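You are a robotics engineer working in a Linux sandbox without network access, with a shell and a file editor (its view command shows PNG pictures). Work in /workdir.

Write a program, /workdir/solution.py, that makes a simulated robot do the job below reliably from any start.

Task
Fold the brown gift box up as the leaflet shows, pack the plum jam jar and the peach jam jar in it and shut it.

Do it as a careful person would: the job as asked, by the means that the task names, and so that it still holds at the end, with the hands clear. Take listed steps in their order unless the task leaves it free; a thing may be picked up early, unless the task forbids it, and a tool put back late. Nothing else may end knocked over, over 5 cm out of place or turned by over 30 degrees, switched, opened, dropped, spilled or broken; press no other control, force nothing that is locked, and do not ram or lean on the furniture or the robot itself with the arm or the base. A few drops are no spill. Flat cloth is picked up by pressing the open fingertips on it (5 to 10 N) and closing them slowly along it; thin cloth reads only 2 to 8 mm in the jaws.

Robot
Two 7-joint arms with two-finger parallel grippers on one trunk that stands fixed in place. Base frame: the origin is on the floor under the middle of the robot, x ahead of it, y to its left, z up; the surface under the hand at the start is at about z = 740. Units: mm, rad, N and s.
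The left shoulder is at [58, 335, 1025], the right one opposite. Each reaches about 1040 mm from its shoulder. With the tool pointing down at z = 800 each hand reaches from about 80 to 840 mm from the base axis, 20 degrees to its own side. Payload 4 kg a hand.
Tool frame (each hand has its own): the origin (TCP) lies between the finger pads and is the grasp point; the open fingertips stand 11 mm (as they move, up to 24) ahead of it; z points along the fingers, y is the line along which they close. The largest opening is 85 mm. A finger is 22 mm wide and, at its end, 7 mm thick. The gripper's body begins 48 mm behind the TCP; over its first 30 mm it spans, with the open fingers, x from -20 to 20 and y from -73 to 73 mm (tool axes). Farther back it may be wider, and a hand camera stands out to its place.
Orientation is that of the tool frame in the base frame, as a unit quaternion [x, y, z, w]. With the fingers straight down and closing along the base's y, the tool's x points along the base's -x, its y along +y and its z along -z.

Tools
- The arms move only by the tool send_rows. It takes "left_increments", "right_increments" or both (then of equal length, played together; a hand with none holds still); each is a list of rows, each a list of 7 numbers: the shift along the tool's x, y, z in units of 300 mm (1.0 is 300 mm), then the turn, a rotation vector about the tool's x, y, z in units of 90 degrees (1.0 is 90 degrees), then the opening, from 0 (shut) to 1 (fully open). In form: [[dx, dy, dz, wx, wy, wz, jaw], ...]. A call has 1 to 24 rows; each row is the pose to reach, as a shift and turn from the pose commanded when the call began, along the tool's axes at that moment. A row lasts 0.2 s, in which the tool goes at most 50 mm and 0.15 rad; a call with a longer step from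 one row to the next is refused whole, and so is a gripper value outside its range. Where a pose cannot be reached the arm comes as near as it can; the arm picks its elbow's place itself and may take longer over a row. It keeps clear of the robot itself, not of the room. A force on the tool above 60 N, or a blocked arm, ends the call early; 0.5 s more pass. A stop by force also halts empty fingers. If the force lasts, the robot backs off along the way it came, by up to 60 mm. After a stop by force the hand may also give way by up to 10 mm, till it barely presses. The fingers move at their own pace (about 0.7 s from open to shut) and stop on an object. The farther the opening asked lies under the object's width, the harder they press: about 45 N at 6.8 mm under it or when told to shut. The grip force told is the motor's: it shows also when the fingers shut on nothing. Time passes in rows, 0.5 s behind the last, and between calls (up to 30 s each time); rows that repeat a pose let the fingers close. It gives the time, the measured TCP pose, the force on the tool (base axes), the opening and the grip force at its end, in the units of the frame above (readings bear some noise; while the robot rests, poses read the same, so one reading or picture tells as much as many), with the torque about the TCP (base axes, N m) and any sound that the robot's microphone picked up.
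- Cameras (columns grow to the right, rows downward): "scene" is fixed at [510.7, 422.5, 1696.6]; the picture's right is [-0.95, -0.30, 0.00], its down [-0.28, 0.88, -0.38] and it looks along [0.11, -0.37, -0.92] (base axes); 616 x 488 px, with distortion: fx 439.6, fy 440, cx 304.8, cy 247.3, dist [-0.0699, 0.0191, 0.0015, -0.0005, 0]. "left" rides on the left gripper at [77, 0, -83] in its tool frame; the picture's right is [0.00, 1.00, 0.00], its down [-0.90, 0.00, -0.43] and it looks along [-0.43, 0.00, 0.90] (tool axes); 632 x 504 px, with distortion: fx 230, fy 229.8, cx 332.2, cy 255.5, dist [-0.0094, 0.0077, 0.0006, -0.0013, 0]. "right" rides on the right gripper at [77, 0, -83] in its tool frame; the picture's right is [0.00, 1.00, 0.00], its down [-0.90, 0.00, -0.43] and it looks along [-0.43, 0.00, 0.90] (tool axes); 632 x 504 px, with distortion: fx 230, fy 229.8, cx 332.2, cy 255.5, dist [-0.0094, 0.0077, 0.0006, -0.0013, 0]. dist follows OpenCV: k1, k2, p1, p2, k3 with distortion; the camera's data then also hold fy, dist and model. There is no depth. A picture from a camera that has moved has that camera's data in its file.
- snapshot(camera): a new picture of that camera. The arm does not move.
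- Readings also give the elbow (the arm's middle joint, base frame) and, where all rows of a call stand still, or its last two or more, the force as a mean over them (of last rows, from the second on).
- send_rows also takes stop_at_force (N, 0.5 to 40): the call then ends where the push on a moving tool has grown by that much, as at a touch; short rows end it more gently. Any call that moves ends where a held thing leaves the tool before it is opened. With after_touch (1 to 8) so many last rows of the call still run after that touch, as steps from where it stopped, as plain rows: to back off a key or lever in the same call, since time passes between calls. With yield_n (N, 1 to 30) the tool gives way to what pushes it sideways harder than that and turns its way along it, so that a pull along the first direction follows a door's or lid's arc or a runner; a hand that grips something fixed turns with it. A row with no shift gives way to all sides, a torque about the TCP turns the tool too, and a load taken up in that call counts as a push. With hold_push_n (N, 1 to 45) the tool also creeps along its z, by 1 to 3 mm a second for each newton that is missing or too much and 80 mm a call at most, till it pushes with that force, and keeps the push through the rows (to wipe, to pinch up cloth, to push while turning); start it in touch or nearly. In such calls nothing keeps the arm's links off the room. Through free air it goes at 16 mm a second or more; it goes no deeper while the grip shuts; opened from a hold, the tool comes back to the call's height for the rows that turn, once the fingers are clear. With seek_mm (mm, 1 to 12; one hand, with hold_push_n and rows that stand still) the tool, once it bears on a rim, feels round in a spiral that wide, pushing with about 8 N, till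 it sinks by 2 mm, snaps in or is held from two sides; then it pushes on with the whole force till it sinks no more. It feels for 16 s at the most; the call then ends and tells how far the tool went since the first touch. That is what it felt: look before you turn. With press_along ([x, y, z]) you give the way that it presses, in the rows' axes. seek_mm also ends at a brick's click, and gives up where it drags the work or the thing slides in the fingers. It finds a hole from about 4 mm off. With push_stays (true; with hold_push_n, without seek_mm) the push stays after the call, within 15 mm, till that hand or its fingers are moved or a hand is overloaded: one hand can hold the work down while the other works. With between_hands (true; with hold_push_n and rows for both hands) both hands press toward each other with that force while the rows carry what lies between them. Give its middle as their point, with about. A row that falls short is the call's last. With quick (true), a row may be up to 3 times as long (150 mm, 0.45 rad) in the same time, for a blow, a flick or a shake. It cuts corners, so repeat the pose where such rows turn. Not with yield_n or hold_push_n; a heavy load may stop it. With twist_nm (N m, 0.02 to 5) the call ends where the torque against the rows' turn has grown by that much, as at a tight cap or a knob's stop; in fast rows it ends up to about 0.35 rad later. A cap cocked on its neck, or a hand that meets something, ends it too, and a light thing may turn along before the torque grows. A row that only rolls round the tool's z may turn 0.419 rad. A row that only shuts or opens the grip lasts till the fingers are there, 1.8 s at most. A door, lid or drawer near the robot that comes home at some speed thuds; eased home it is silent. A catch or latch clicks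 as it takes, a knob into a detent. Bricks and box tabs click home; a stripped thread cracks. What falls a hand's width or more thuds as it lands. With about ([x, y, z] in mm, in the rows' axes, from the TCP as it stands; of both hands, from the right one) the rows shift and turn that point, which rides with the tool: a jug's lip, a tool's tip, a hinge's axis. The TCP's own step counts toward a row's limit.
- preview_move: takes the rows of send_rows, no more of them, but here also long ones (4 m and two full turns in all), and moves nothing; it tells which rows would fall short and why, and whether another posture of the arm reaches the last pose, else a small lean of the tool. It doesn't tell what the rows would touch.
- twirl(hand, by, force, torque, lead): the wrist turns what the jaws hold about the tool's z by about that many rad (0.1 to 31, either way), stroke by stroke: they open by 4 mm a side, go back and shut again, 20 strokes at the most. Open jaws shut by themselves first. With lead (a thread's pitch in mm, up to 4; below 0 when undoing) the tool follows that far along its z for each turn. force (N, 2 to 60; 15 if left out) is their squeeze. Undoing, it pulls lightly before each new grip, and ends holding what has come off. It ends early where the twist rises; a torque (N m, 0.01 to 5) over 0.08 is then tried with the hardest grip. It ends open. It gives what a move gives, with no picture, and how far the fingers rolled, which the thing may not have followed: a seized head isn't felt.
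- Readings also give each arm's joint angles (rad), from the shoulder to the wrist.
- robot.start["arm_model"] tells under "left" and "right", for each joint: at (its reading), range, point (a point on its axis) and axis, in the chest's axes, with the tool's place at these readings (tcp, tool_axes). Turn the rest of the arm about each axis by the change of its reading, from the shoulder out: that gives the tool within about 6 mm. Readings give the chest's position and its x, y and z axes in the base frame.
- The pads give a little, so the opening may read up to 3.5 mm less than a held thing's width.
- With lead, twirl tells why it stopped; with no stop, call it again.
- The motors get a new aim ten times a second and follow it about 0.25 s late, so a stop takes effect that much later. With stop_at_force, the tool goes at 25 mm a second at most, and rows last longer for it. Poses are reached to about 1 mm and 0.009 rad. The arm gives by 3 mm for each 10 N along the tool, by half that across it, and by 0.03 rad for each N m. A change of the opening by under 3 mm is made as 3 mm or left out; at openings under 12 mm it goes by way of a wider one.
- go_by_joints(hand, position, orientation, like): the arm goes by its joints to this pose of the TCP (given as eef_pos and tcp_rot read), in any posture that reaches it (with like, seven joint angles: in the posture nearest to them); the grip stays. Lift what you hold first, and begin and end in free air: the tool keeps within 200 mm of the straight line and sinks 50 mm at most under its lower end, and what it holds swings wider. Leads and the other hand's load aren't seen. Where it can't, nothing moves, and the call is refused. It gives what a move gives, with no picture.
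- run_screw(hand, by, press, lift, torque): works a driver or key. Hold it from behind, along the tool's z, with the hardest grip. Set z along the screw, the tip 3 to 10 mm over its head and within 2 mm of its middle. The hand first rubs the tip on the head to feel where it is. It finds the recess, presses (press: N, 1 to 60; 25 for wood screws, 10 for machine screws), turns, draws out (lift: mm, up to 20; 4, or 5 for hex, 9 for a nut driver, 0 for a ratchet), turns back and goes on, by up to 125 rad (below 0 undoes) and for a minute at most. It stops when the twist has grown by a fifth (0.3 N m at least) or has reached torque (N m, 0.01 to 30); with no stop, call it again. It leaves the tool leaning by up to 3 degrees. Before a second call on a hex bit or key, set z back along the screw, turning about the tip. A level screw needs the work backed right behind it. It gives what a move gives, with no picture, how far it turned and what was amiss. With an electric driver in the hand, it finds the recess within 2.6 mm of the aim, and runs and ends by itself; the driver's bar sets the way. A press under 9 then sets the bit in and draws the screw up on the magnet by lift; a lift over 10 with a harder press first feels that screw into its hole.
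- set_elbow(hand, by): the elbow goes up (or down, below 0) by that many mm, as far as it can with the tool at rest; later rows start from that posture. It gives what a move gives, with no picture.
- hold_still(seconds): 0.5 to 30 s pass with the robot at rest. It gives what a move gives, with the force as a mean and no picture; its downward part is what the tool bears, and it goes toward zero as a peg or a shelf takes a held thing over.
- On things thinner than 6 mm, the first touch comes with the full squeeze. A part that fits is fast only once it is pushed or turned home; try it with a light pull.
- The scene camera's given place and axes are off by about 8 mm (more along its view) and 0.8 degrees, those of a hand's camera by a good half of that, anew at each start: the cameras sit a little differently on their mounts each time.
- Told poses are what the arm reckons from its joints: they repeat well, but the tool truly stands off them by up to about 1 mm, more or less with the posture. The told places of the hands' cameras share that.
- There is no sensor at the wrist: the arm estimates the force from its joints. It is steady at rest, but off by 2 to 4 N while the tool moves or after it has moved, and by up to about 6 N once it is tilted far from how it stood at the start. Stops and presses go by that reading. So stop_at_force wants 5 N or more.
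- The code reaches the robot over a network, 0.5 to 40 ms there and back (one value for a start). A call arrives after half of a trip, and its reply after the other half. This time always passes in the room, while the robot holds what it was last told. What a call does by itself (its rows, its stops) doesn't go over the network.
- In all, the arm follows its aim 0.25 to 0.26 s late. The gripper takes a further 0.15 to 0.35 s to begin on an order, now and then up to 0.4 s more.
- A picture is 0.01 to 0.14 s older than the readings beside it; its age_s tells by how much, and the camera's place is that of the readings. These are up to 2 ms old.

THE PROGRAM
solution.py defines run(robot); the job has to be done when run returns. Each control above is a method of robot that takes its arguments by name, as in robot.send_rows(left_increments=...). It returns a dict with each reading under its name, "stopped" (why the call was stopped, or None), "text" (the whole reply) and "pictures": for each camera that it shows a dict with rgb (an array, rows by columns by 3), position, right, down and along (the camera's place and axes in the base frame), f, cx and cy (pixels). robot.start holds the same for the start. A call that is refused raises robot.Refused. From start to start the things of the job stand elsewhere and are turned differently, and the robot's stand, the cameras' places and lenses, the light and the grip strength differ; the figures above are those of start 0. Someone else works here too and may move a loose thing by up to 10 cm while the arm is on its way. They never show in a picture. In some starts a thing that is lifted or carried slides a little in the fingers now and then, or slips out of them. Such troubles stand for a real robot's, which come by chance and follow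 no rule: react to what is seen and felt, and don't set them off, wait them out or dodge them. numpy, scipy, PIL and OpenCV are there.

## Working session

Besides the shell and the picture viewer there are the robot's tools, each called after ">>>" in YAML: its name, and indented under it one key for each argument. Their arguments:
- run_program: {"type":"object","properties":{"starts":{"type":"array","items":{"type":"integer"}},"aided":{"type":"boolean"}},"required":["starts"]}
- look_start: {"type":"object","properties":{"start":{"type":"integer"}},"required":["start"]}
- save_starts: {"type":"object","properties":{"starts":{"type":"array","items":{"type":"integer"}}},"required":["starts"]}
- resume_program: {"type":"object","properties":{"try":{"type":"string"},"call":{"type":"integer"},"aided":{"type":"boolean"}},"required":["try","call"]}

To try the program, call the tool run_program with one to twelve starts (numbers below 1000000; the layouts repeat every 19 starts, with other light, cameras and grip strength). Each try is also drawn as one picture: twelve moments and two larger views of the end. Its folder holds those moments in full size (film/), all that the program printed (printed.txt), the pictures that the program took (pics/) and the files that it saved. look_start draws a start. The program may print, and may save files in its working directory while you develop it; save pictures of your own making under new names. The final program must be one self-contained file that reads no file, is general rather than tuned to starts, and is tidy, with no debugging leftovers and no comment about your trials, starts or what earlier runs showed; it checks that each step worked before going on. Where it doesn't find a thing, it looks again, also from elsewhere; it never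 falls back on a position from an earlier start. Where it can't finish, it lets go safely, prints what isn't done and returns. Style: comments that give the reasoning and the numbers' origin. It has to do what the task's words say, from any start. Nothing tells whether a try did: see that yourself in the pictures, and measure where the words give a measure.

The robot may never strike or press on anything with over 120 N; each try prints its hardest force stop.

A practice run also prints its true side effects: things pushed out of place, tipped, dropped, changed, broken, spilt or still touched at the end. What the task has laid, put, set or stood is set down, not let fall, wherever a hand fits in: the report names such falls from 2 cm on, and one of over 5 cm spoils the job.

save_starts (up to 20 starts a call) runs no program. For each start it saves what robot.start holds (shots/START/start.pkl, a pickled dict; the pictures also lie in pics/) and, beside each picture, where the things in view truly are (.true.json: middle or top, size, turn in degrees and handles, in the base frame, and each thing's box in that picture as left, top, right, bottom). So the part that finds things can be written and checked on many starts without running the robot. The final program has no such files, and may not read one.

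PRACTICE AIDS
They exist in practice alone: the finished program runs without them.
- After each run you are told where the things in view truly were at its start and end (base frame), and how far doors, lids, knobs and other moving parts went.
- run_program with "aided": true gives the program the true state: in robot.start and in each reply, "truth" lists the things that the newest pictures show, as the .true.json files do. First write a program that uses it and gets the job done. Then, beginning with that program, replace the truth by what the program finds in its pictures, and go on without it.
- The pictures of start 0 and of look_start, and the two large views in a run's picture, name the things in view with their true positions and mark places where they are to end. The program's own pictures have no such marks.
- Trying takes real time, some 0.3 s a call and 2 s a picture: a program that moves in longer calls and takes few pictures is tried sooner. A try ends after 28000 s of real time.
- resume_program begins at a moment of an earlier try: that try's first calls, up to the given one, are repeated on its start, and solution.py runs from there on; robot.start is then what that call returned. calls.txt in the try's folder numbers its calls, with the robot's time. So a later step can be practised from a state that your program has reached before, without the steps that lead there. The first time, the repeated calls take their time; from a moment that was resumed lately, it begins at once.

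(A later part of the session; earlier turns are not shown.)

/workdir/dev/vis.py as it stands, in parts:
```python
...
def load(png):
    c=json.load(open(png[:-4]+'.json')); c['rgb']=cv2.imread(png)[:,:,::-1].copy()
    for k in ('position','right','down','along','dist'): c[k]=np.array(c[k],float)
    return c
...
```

```bash
cd /workdir && ls . dev runs && cat dev/lib0.py && cat dev/vis.py dev/m.py dev/last.sh
```

```text
.:
dev
pics
runs
shots
solution.py
start0
view

dev:
e1.py
e2.py
e3.py
e4.py
geo.py
last.sh
lib0.py
m.py
vis.py

runs:
002_start4
003_start3
004_start3
005_start3
006_start3
007_start3
008_start3
009_start3
010_start3
011_start3
012_start3
014_start3
import numpy as np, cv2
from scipy.spatial.transform import Rotation as Rot, Slerp

def unit(v):
    v=np.asarray(v,float); return v/np.linalg.norm(v)
def frame(z,y):
    z=unit(z); y=np.asarray(y,float); y=unit(y-z*(y@z)); return np.column_stack([np.cross(y,z),y,z])
def rotz(a): return Rot.from_euler('z',a,degrees=True).as_matrix()
def rotv(axis,a): return Rot.from_rotvec(unit(axis)*np.radians(a)).as_matrix()
HANDS=('left','right')
class Arms:
    def __init__(s,robot):
        s.robot=robot; s.last=robot.start; s.cmd={}; s.n=0
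        for h in HANDS:
            s.sync(h); s.cmd[h][2]=min(85,s.last[h+'_opening'])
    def pose(s,h):
        return np.array(s.last[h+'_eef_pos'],float),Rot.from_quat(s.last[h+'_tcp_rot']).as_matrix()
    def sync(s,h):
        p,R=s.pose(h); s.cmd[h]=[p,R,s.cmd[h][2] if h in s.cmd else 85]
    def play(s,paths,**kw):
        n=max(len(v) for v in paths.values())
        for i in range(0,n,24):
            args={}; ends={}
            for h,path in paths.items():
                path=path+[path[-1]]*(n-len(path))
                p0,R0,_=s.cmd[h]; rows=[]
                for p,R,j in path[i:i+24]:
                    rows.append([*map(float,R0.T@(p-p0)/300),*map(float,Rot.from_matrix(R0.T@R).as_rotvec()/(np.pi/2)),float(np.clip(j/85,0,1))])
                    ends[h]=[np.array(p),np.array(R),j]
                args[h+'_increments']=rows
            s.last=s.robot.send_rows(**args,**kw); s.n+=1
            s.cmd.update(ends)
            for l in s.last['text'].splitlines():
                if not l.startswith(('t:','left_','right_','chest','left joints','right joints')): print('  NOTE[%d]'%s.n,l[:60] if 'as much as was asked' in l else l)
            if s.last['stopped']:
                for h in paths: s.sync(h)
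                break
            for h in paths:
                p,R=s.pose(h); e=np.linalg.norm(p-s.cmd[h][0]); a=Rot.from_matrix(R.T@s.cmd[h][1]).magnitude()
                if e>8 or a>0.06:
                    print('  OFF[%d]'%s.n,h,np.round(p-s.cmd[h][0],1),round(a,3),s.last[h+'_joint angles'],s.last[h+'_force']); s.sync(h)
        return s.last
    def path(s,h,way,step=40,turn=0.13):
        p0,R0,j0=s.cmd[h]; out=[]
        for p,R,j in way:
            p=p0 if p is None else np.asarray(p,float); R=R0 if R is None else R; j=j0 if j is None else j
            rv=Rot.from_matrix(R0.T@R).as_rotvec()
            n=max(1,int(np.ceil(np.linalg.norm(p-p0)/step)),int(np.ceil(np.linalg.norm(rv)/turn)))
            for k in range(1,n+1):
                out.append((p0+(p-p0)*k/n,R0@Rot.from_rotvec(rv*k/n).as_matrix(),j))
            p0,R0,j0=p,R,j
        return out
    def go(s,h,p=None,R=None,j=None,step=40,**kw):
        return s.play({h:s.path(h,[(p,R,j)],step)},**kw)
    def snap(s,c):
        r=s.robot.snapshot(camera=c); s.n+=1; s.shot=r; return r['pictures'][c]
def show(A,tag=''):
    r=A.last
    s=f"{tag} t={r['t']}"
    for h in HANDS: s+=f" | {h[0]} p={r[h+'_eef_pos']} F={r[h+'_force']} o={r[h+'_opening']} g={r[h+'_grip_force']}"
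    extra={k:v for k,v in r.items() if not k.startswith(('left','right','chest')) and k not in('text','truth','pictures','t','stopped','scene')}
    print(s,'STOP' if r['stopped'] else '')
def truth(A,cam='scene',tag=''):
    A.snap(cam)
    T={t['name'].replace('brown gift box','').strip():t for t in A.shot['truth']}
    print(tag,'[%d]'%A.n,{k:(t['now'] if 'now' in t else (t.get('centre'),t['yaw'],t.get('tilt'))) for k,t in T.items() if ('now' in t and abs(t['now'])>0.9) or k==''})
    return T
class Box:
    def __init__(s,C,yaw): s.C=np.array([C[0],C[1],740.]); s.R=rotz(yaw)
    def p(s,*v): return s.C+s.R@np.array(v if len(v)==3 else v[0],float)
    def inv(s,p): return s.R.T@(np.array(p)-s.C)
    def f(s,z,y): return s.R@frame(z,y)
    def fx(s,z,x):
        z=unit(z); return s.R@frame(z,np.cross(z,x))
def tip(p,R,off=(0,0,24)): return np.asarray(p)-R@np.array(off,float)
def boxof(T):
    b=T['']; 
    yaw=b['yaw']
    return Box(b['centre'],yaw)
def tipz(j): return 24-56.7+np.sqrt(57**2-(j/2-5.5)**2)
def hold(A,h,n=15,along=None):
    p,R,j=A.cmd[h]
    kw={} if along is None else {'press_along':[float(v) for v in R.T@np.array(along,float)]}
    A.last=A.robot.send_rows(**{h+'_increments':[[0,0,0,0,0,0,j/85]]*8},hold_push_n=n,push_stays=True,**kw); A.n+=1
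    print([l for l in A.last['text'].splitlines() if not l.startswith(('t:','left','right','chest'))])
    A.sync(h)
def sb(A,B,h,tag='',off=(0,0,24)):
    p,R=A.pose(h); o='left' if h=='right' else 'right'
    print(tag,'[%d]'%A.n,h[0],np.round(B.inv(p+R@np.array(off,float)),1),'F',np.round(B.R.T@A.last[h+'_force'],1),'o',A.last[h+'_opening'],A.last[h+'_grip_force'],'other F',np.round(B.R.T@A.last[o+'_force'],1))
import cv2,numpy as np,json,glob,os,sys
def load(png):
    c=json.load(open(png[:-4]+'.json')); c['rgb']=cv2.imread(png)[:,:,::-1].copy()
    for k in ('position','right','down','along','dist'): c[k]=np.array(c[k],float)
    return c
def project(c,P):
    d=np.asarray(P,float)-c['position']
    z=d@c['along']; x=d@c['right']/z; y=d@c['down']/z
    k1,k2,p1,p2,k3=c['dist']; r2=x*x+y*y; g=1+k1*r2+k2*r2*r2
    return np.stack([c['f']*(x*g+2*p1*x*y+p2*(r2+2*x*x))+c['cx'],c['fy']*(y*g+p1*(r2+2*y*y)+2*p2*x*y)+c['cy']],-1)
def rect(c,C,yaw,z=743,xr=(-240,240),yr=(-130,290),s=2):
    X,Y=np.meshgrid(np.arange(xr[0],xr[1],1/s),np.arange(yr[1],yr[0],-1/s))
    a=np.radians(yaw)
    P=np.stack([C[0]+X*np.cos(a)-Y*np.sin(a),C[1]+X*np.sin(a)+Y*np.cos(a),X*0+z],-1)
    uv=project(c,P).astype(np.float32)
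    return cv2.remap(c['rgb'],uv[...,0],uv[...,1],cv2.INTER_CUBIC)
def montage(files,out,cols=3,scale=1.0,flip=True):
    ims=[]
    for f in files:
        im=cv2.imread(f)
        if flip and ('left' in os.path.basename(f) or 'right' in os.path.basename(f)): im=im[::-1,::-1].copy()
        im=cv2.resize(im,(int(632*scale),int(504*scale)),interpolation=cv2.INTER_AREA if scale<1 else cv2.INTER_CUBIC)
        cv2.putText(im,os.path.basename(f)[:-4],(5,20),0,0.6,(0,0,255),2); ims.append(im)
    while len(ims)%cols: ims.append(ims[0]*0)
    cv2.imwrite(out,np.vstack([np.hstack(ims[i:i+cols]) for i in range(0,len(ims),cols)]))
import sys; sys.path.insert(0,'/workdir/dev')
from vis import *
import argparse
ap=argparse.ArgumentParser(); ap.add_argument('-r',default=None); ap.add_argument('-s',type=float,default=0.75); ap.add_argument('-c',type=int,default=3); ap.add_argument('-f',action='store_true'); ap.add_argument('-o',default='a'); ap.add_argument('sel',nargs='*')
a=ap.parse_args()
d=sorted(glob.glob('/workdir/runs/*'))[-1] if a.r is None else glob.glob('/workdir/runs/%s*'%a.r)[0]
fs=sorted(glob.glob(d+('/film/*.png' if a.f else '/pics/*.png')))
if not a.f: fs=[f for f in fs if not os.path.basename(f).startswith('000')]
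if a.sel:
    out=[]
    for s in a.sel:
        out+= eval('fs[%s]'%s) if ':' in s else [fs[int(s)]]
    fs=out
print(d,[os.path.basename(f) for f in fs])
montage(fs,'/workdir/view/%s.png'%a.o,a.c,a.s)
#!/bin/bash
d=$(ls -d /workdir/runs/* | sort | tail -1); echo $d; grep -v "NOTE.*stopped in row\|^STOPPED" $d/printed.txt | sed 's/stopped in row.*/STOP/' | cut -c1-${1:-260}
```

View /workdir/start0/pics/000_scene.png

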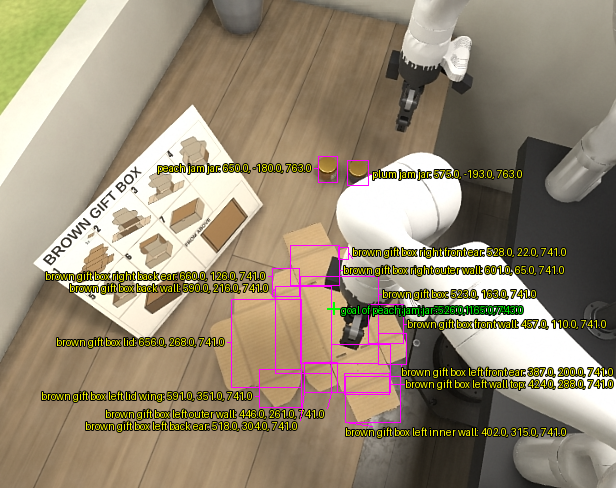

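```bash
cd /workdir && cat dev/e3.py dev/e4.py dev/geo.py; ls view runs/012_start3 runs/012_start3/pics; cat runs/012_start3/printed.txt | cut -c1-220 | head -80
```

```text
def run(robot):
    A=Arms(robot); A.cmd['left'][2]=30; A.cmd['right'][2]=0
    B=Box((576,199),-90.3)
    j=30
    Rl=B.fx([0.0,0.1,-1],[-1,0,0]); off=(0,-j/2,tipz(j))
    X=-30
    def arc(a0,a1,r,f=None):
        p0=A.cmd['left'][0]
        a=np.radians(np.linspace(a0,a1,7))
        m=a.mean()
        kw={} if f is None else dict(hold_push_n=f,press_along=[float(v) for v in Rl.T@B.R@[0,np.cos(m),-np.sin(m)]])
        d=[B.R@np.array([0,-r*(np.cos(t)-np.cos(a[0])),r*(np.sin(t)-np.sin(a[0]))]) for t in a[1:]]
        A.play({'left':A.path('left',[(p0+v,None,None) for v in d])},**kw); sb(A,B,'left',a1,off); A.sync('left')
    arc(0,0,61,8);arc(0,0,61,15)
    arc(0,10,61,15); arc(10,20,61,15); arc(20,35,61,15);arc(35,50,61,15); T=truth(A,'left')
    if T['front wall']['now']<20: return
    B=Box(T['']['centre'],-90.5)
    A.go('left',tip(B.p(X,-125,45),Rl,off));  sb(A,B,'left','off',off); truth(A,'left')
    A.go('left',tip(B.p(X,-125,10),Rl,off));
    A.go('left',tip(B.p(X,-110,10),Rl,off));
    A.go('left',tip(B.p(X,-90,25),Rl,off),step=10);  sb(A,B,'left','on',off)
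    for y in (-70,-55,-40):
        A.go('left',tip(B.p(X,y,35),Rl,off),step=5);  sb(A,B,'left','on',off); truth(A,'left')
        A.go('left',tip(B.p(X,y-25,35),Rl,off),step=10);  sb(A,B,'left','off',off); truth(A,'left')
def run(robot):
    A=Arms(robot)
    B=Box((572.3,196.2),-90.3)
    h='left'
    def rep(tag):
        p,R=A.pose(h); c=A.cmd[h]
        print(tag,'cmd-meas',np.round(c[0]-p,1),'rot',np.round(Rot.from_matrix(c[1]@R.T).as_rotvec(),3),'F',A.last[h+'_force'],'T',A.last[h+'_ft_torque'],A.last[h+'_opening'],A.last[h+'_grip_force'],p,A.last[h+'_joint angles'])
    R=B.fx([0,0,-1],[0,-1,0]); j=80; off=(0,0,tipz(j))
    A.go(h,tip(B.p(0,0,30),R,off),R,j); 
    A.go(h,tip(B.p(0,0,5),R,off)); rep('free')
    for z in (3,2,1,0,-1):
        A.go(h,tip(B.p(0,0,z),R,off)); rep(z)
    truth(A,'left')
    p=A.cmd[h][0]
    A.go(h,p+[-40,0,0],step=8); rep('drag'); truth(A,'left')
    p=A.cmd[h][0]
    A.play({h:A.path(h,[(p,rotz(30)@R,None)],turn=0.06)}); rep('rot'); truth(A,'left')
    A.play({h:A.path(h,[(p+[-30,-100,0],R,None)],step=10,turn=0.06)}); rep('rot+'); truth(A,'left')
    p=A.cmd[h][0]
    A.go(h,p+[0,0,-4]); rep('press')
    for d in ([-3,0,0],[0,0,0],[0,3,0],[0,0,0],[0,-3,0],[0,0,0]):
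        A.go(h,p+[0,0,-4]+d); rep(d)
    truth(A,'left')
import json,pickle,numpy as np
from collections import defaultdict
D=defaultdict(lambda: defaultdict(list))
for i in range(19):
    T={}
    for c in ['scene','left','right']:
        for t in json.load(open(f'shots/{i}/pics/000_{c}.true.json'))['things']: T[t['name']]=t
    b=T['brown gift box']
    try: a=np.array(T['brown gift box lid']['centre'])-np.array(T['brown gift box front wall']['centre'])
    except KeyError: continue
    y=np.arctan2(a[1],a[0])-np.pi/2
    R=np.array([[np.cos(y),-np.sin(y),0],[np.sin(y),np.cos(y),0],[0,0,1]])
    for n,t in T.items():
        if 'brown' not in n:
            if 'jar' not in n: print(i,t)
            continue
        for k in ['centre','pivot','top']:
            if k in t: D[n][k].append(R.T@(np.array(t[k])-b['centre']))
        if 'handles' in t: D[n]['h'].append(R.T@(np.array(t['handles'][0])-b['centre']))
        if 'axis' in t: D[n]['axis'].append(R.T@np.array(t['axis'])); D[n]['so'].append(t['shut_open']); D[n]['now'].append(t['now'])
for n in sorted(D):
    print(n,{k:(np.round(np.mean(v,0),1).tolist()) for k,v in D[n].items()},len(list(D[n].values())[0]))
runs/012_start3:
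calls.txt
film
film.png
pics
printed.txt
solution.py

runs/012_start3/pics:
022_left.json
022_left.png
024_left.json
024_left.png
030_left.json
030_left.png
032_left.json
032_left.png
034_left.json
034_left.png
037_left.json
037_left.png
039_left.json
039_left.png
041_left.json
041_left.png

view:
a.png
b.png
sc0.png
sc12.png
sc18.png
sc6.png
0 [1] l [ -28.1 -115.5    0.5] F [-2.4 -5.3  3.6] o 30.8 2.5 other F [ 6.9 -5.3 30. ]
0 [2] l [ -29.6 -109.9    0.3] F [ -2.2 -11.8   7.4] o 31.9 5.8 other F [ 5.6 -1.7 28.2]
10 [3] l [ -30.8 -103.3    8.1] F [ -3.3 -12.6   2.5] o 31.5 6.1 other F [ 5.6  1.7 29.2]
20 [4] l [ -31.1 -100.5   16.6] F [ -5.6 -13.7   1.5] o 31.9 6.6 other F [ 4.6  2.8 28.2]
35 [5] l [-31.1 -92.7  32.6] F [ -5.1 -15.6   6.7] o 32.3 8.1 other F [ 4.6  3.2 29.1]
50 [6] l [-30.4 -79.2  49. ] F [ -4.6 -12.3  11.3] o 31.9 6.1 other F [ 4.6  3.3 29.2]
 [7] {'': ([588.0, 199.0, 741.0], -92.0, 0), 'front wall': 50.5}
off [8] l [ -27.6 -119.1   42.2] F [-0.7  0.7  2.3] o 30.0 0.1 other F [ 5.   2.7 30. ]
 [9] {'': ([588.0, 199.0, 741.0], -92.0, 0), 'front wall': 20.9}
  NOTE[12] stopped in row 3 (left hand): the held thing left the tool; the commanded pose is now the measured one
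on [12] l [-27.3 -94.1  18.1] F [-0.8 -3.1  0.8] o 29.3 0.8 other F [ 4.1  3.3 29.7]
on [13] l [-29.1 -69.9  35.7] F [ 0.2 -3.   1.2] o 29.3 1.8 other F [ 3.9  3.4 29.7]
 [14] {'': ([592.0, 199.0, 741.0], -94.0, 0), 'front wall': 69.2}
off [15] l [-30.2 -93.9  35.9] F [-1.5  0.9  1.3] o 29.3 0.6 other F [ 4.1  3.3 29.8]
 [16] {'': ([592.0, 199.0, 741.0], -94.0, 0), 'front wall': 44.7}
on [17] l [-29.5 -56.1  36.6] F [-0.8 -2.5  4.7] o 29.6 0.7 other F [ 3.9  3.4 29.6]
 [18] {'': ([592.0, 199.0, 741.0], -94.0, 0), 'front wall': 82.2}
off [19] l [-30.4 -79.4  35.7] F [-1.7  0.7  1.1] o 29.3 0.3 other F [ 4.   3.2 29.8]
 [20] {'': ([592.0, 199.0, 741.0], -94.0, 0), 'front wall': 60.5}
on [21] l [-28.5 -41.5  37.4] F [-0.4 -5.8  2.9] o 29.6 2.2 other F [ 3.9  3.3 29.7]
 [22] {'': ([592.0, 199.0, 741.0], -94.0, 0), 'front wall': 102.8}
off [23] l [-29.9 -63.6  36.4] F [-0.7  0.2  1.7] o 29.3 0.1 other F [ 3.9  3.4 29.9]
 [24] {'': ([592.0, 199.0, 741.0], -94.0, 0), 'front wall': 75.3}
```

```bash
cd /workdir && cat dev/e1.py dev/e2.py; python3 -c "
import json
t=json.load(open('shots/3/pics/000_scene.true.json'))
print(type(t))
for x in (t if isinstance(t,list) else t['things']): print(json.dumps(x)[:700])
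"
```

```text
def run(robot):
    A=Arms(robot)
    print([t for t in robot.start['truth'] if 'leaf' in t['name']])
    r=A.go('right',[450,-300,1050]); print(r['text']); print(r.keys()); print(list(r['pictures']))
    # leaflet at (856,309,873), faces -x
    for cam in ([640,320,980],[700,410,960],[700,230,960],[680,410,900],[680,230,900]):
        R=frame([1,0,-1.15],[0,1,0])
        p=np.array(cam)-R@[77,0,-83]
        r=A.go('left',p,R); print(r['text'])
        A.snap('left')
    A.go('left',[500,200,1000],frame([0,0,-1],[0,1,0]))
    A.snap('scene')
    print(A.shot['text'])
def run(robot):
    A=Arms(robot)
    D=frame([0,0,-1],[0,1,0])
    C=np.array([572,196,740.])
    Rc=frame([-0.43,0,-0.9],[0,1,0])
    for cam in ([600,196,1000],[700,196,930],[540,300,900],[540,90,900]):
        A.go('left',np.array(cam)-Rc@[77,0,-83],Rc); A.snap('left')
    # closed tip height
    A.go('left',[440,330,800],D,0)
    A.go('left',[440,330,775],D,0); show(A)
    A.go('left',[440,330,750],D,0,step=2,stop_at_force=6); show(A,'table'); print(A.last['text'])
    A.last=robot.hold_still(seconds=0.5); show(A)
    A.go('left',[440,330,780],D,0)
    A.go('left',[572,240,780],D,0)
    A.go('left',[572,240,750],D,0,step=2,stop_at_force=6); show(A,'card')
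    A.last=robot.hold_still(seconds=0.5); show(A)
    A.snap('left')
    Rs=frame([0,1,-0.5],[1,0,0])
    A.go('right',[572,0,820],frame([0,1,-0.5],[-1,0,0]) if 0 else D@rotv([0,0,1],-90),85); show(A)
    A.snap('right')
    A.snap('scene')
<class 'dict'>
{"name": "brown gift box", "centre": [572.0, 196.0, 741.0], "size": [186.0, 108.0, 3.0], "yaw": -90.0, "tilt": 0, "foot_top_z": [740.0, 743.0], "box": [170, 254, 257, 310]}
{"name": "plum jam jar", "centre": [549.0, -171.0, 763.0], "size": [48.0, 48.0, 46.0], "yaw": -87.0, "tilt": 0, "foot_top_z": [740.0, 786.0], "box": [374, 270, 399, 294]}
{"name": "brown gift box inside", "top": [576.0, 196.0, 743.0], "size": [142.0, 81.0], "yaw": -90.0}
{"name": "peach jam jar", "centre": [636.0, -196.0, 763.0], "size": [48.0, 48.0, 46.0], "yaw": -86.0, "tilt": 0, "foot_top_z": [740.0, 786.0], "box": [382, 229, 408, 254]}
{"name": "brown gift box left front ear", "centre": [488.0, 310.0, 741.0], "handles": [[492.0, 328.0, 741.0]], "moves": "turns", "axis": [1.0, 0.0, 0.0], "pivot": [486.0, 287.0, 741.0], "now": -0.0, "shut_open": [90.0, 0.0], "box": [148, 310, 172, 334]}
{"name": "brown gift box front wall", "centre": [487.0, 197.0, 741.0], "moves": "turns", "axis": [0.0, 1.0, 0.0], "pivot": [518.0, 196.0, 741.0], "now": 0.0, "shut_open": [90.0, 0.0], "box": [172, 304, 257, 338]}
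{"name": "brown gift box left outer wall", "centre": [573.0, 321.0, 741.0], "moves": "turns", "axis": [1.0, 0.0, 0.0], "pivot": [573.0, 290.0, 741.0], "now": -0.0, "shut_open": [90.0, 0.0], "box": [141, 258, 170, 310]}
{"name": "brown gift box left wall top", "centre": [573.0, 356.0, 741.0], "moves": "turns", "axis": [1.0, 0.0, 0.0], "pivot": [573.0, 353.0, 741.0], "now": 0.0, "shut_open": [90.0, 0.0], "box": [137, 261, 141, 308]}
{"name": "brown gift box left inner wall", "centre": [573.0, 390.0, 741.0], "handles": [[573.0, 414.0, 741.0]], "moves": "turns", "axis": [1.0, 0.0, 0.0], "pivot": [573.0, 359.0, 741.0], "now": 0.0, "shut_open": [90.0, 0.0], "box": [108, 261, 138, 308]}
{"name": "brown gift box right inner wall", "centre": [571.0, 2.0, 741.0], "handles": [[571.0, -21.0, 741.0]], "moves": "turns", "axis": [-1.0, 0.0, 0.0], "pivot": [571.0, 33.0, 741.0], "now": 0.0, "shut_open": [90.0, 0.0], "box": [289, 254, 320, 302]}
{"name": "brown gift box right front ear", "centre": [487.0, 83.0, 741.0], "handles": [[491.0, 65.0, 741.0]], "moves": "turns", "axis": [-1.0, 0.0, 0.0], "pivot": [485.0, 107.0, 741.0], "now": -0.0, "shut_open": [90.0, 0.0], "box": [255, 305, 280, 334]}
{"name": "brown gift box left back ear", "centre": [657.0, 310.0, 741.0], "handles": [[653.0, 328.0, 741.0]], "moves": "turns", "axis": [1.0, 0.0, 0.0], "pivot": [659.0, 286.0, 741.0], "now": 0.0, "shut_open": [90.0, 0.0], "box": [148, 230, 172, 258]}
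{"name": "brown gift box back wall", "centre": [658.0, 196.0, 741.0], "moves": "turns", "axis": [0.0, -1.0, 0.0], "pivot": [626.0, 196.0, 741.0], "now": -0.0, "shut_open": [90.0, 0.0], "box": [171, 225, 255, 258]}
{"name": "brown gift box right wall top", "centre": [571.0, 36.0, 741.0], "moves": "turns", "axis": [-1.0, 0.0, 0.0], "pivot": [571.0, 40.0, 741.0], "now": 0.0, "shut_open": [90.0, 0.0], "box": [285, 254, 290, 302]}
{"name": "brown gift box right outer wall", "centre": [571.0, 71.0, 741.0], "moves": "turns", "axis": [-1.0, 0.0, 0.0], "pivot": [572.0, 103.0, 741.0], "now": -0.0, "shut_open": [90.0, 0.0], "box": [256, 252, 288, 305]}
{"name": "brown gift box right back ear", "centre": [656.0, 82.0, 741.0], "handles": [[652.0, 64.0, 741.0]], "moves": "turns", "axis": [-1.0, 0.0, 0.0], "pivot": [658.0, 106.0, 741.0], "now": 0.0, "shut_open": [90.0, 0.0], "box": [254, 227, 278, 253]}
```

```bash
cd /workdir && ls runs/002_start4/pics runs/003_start3/pics; python3 dev/m.py -r 002 -s 1 -c 2 1:5; python3 dev/m.py -r 003 -s 1 -c 2 -o b 0:4; python3 dev/m.py -r 012 -s 0.8 -c 2 -o c 0 1 6 7
```

```text
runs/002_start4/pics:
000_left.json
000_left.png
000_right.json
000_right.png
000_scene.json
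000_scene.png
003_left.json
003_left.png
005_left.json
005_left.png
008_left.json
008_left.png
010_left.json
010_left.png
012_left.json
012_left.png
015_scene.json
015_scene.png

runs/003_start3/pics:
000_left.json
000_left.png
000_right.json
000_right.png
000_scene.json
000_scene.png
002_left.json
002_left.png
004_left.json
004_left.png
007_left.json
007_left.png
009_left.json
009_left.png
021_left.json
021_left.png
023_right.json
023_right.png
024_scene.json
024_scene.png
/workdir/runs/002_start4 ['005_left.png', '008_left.png', '010_left.png', '012_left.png']
/workdir/runs/003_start3 ['002_left.png', '004_left.png', '007_left.png', '009_left.png']
/workdir/runs/012_start3 ['022_left.png', '024_left.png', '039_left.png', '041_left.png']
```

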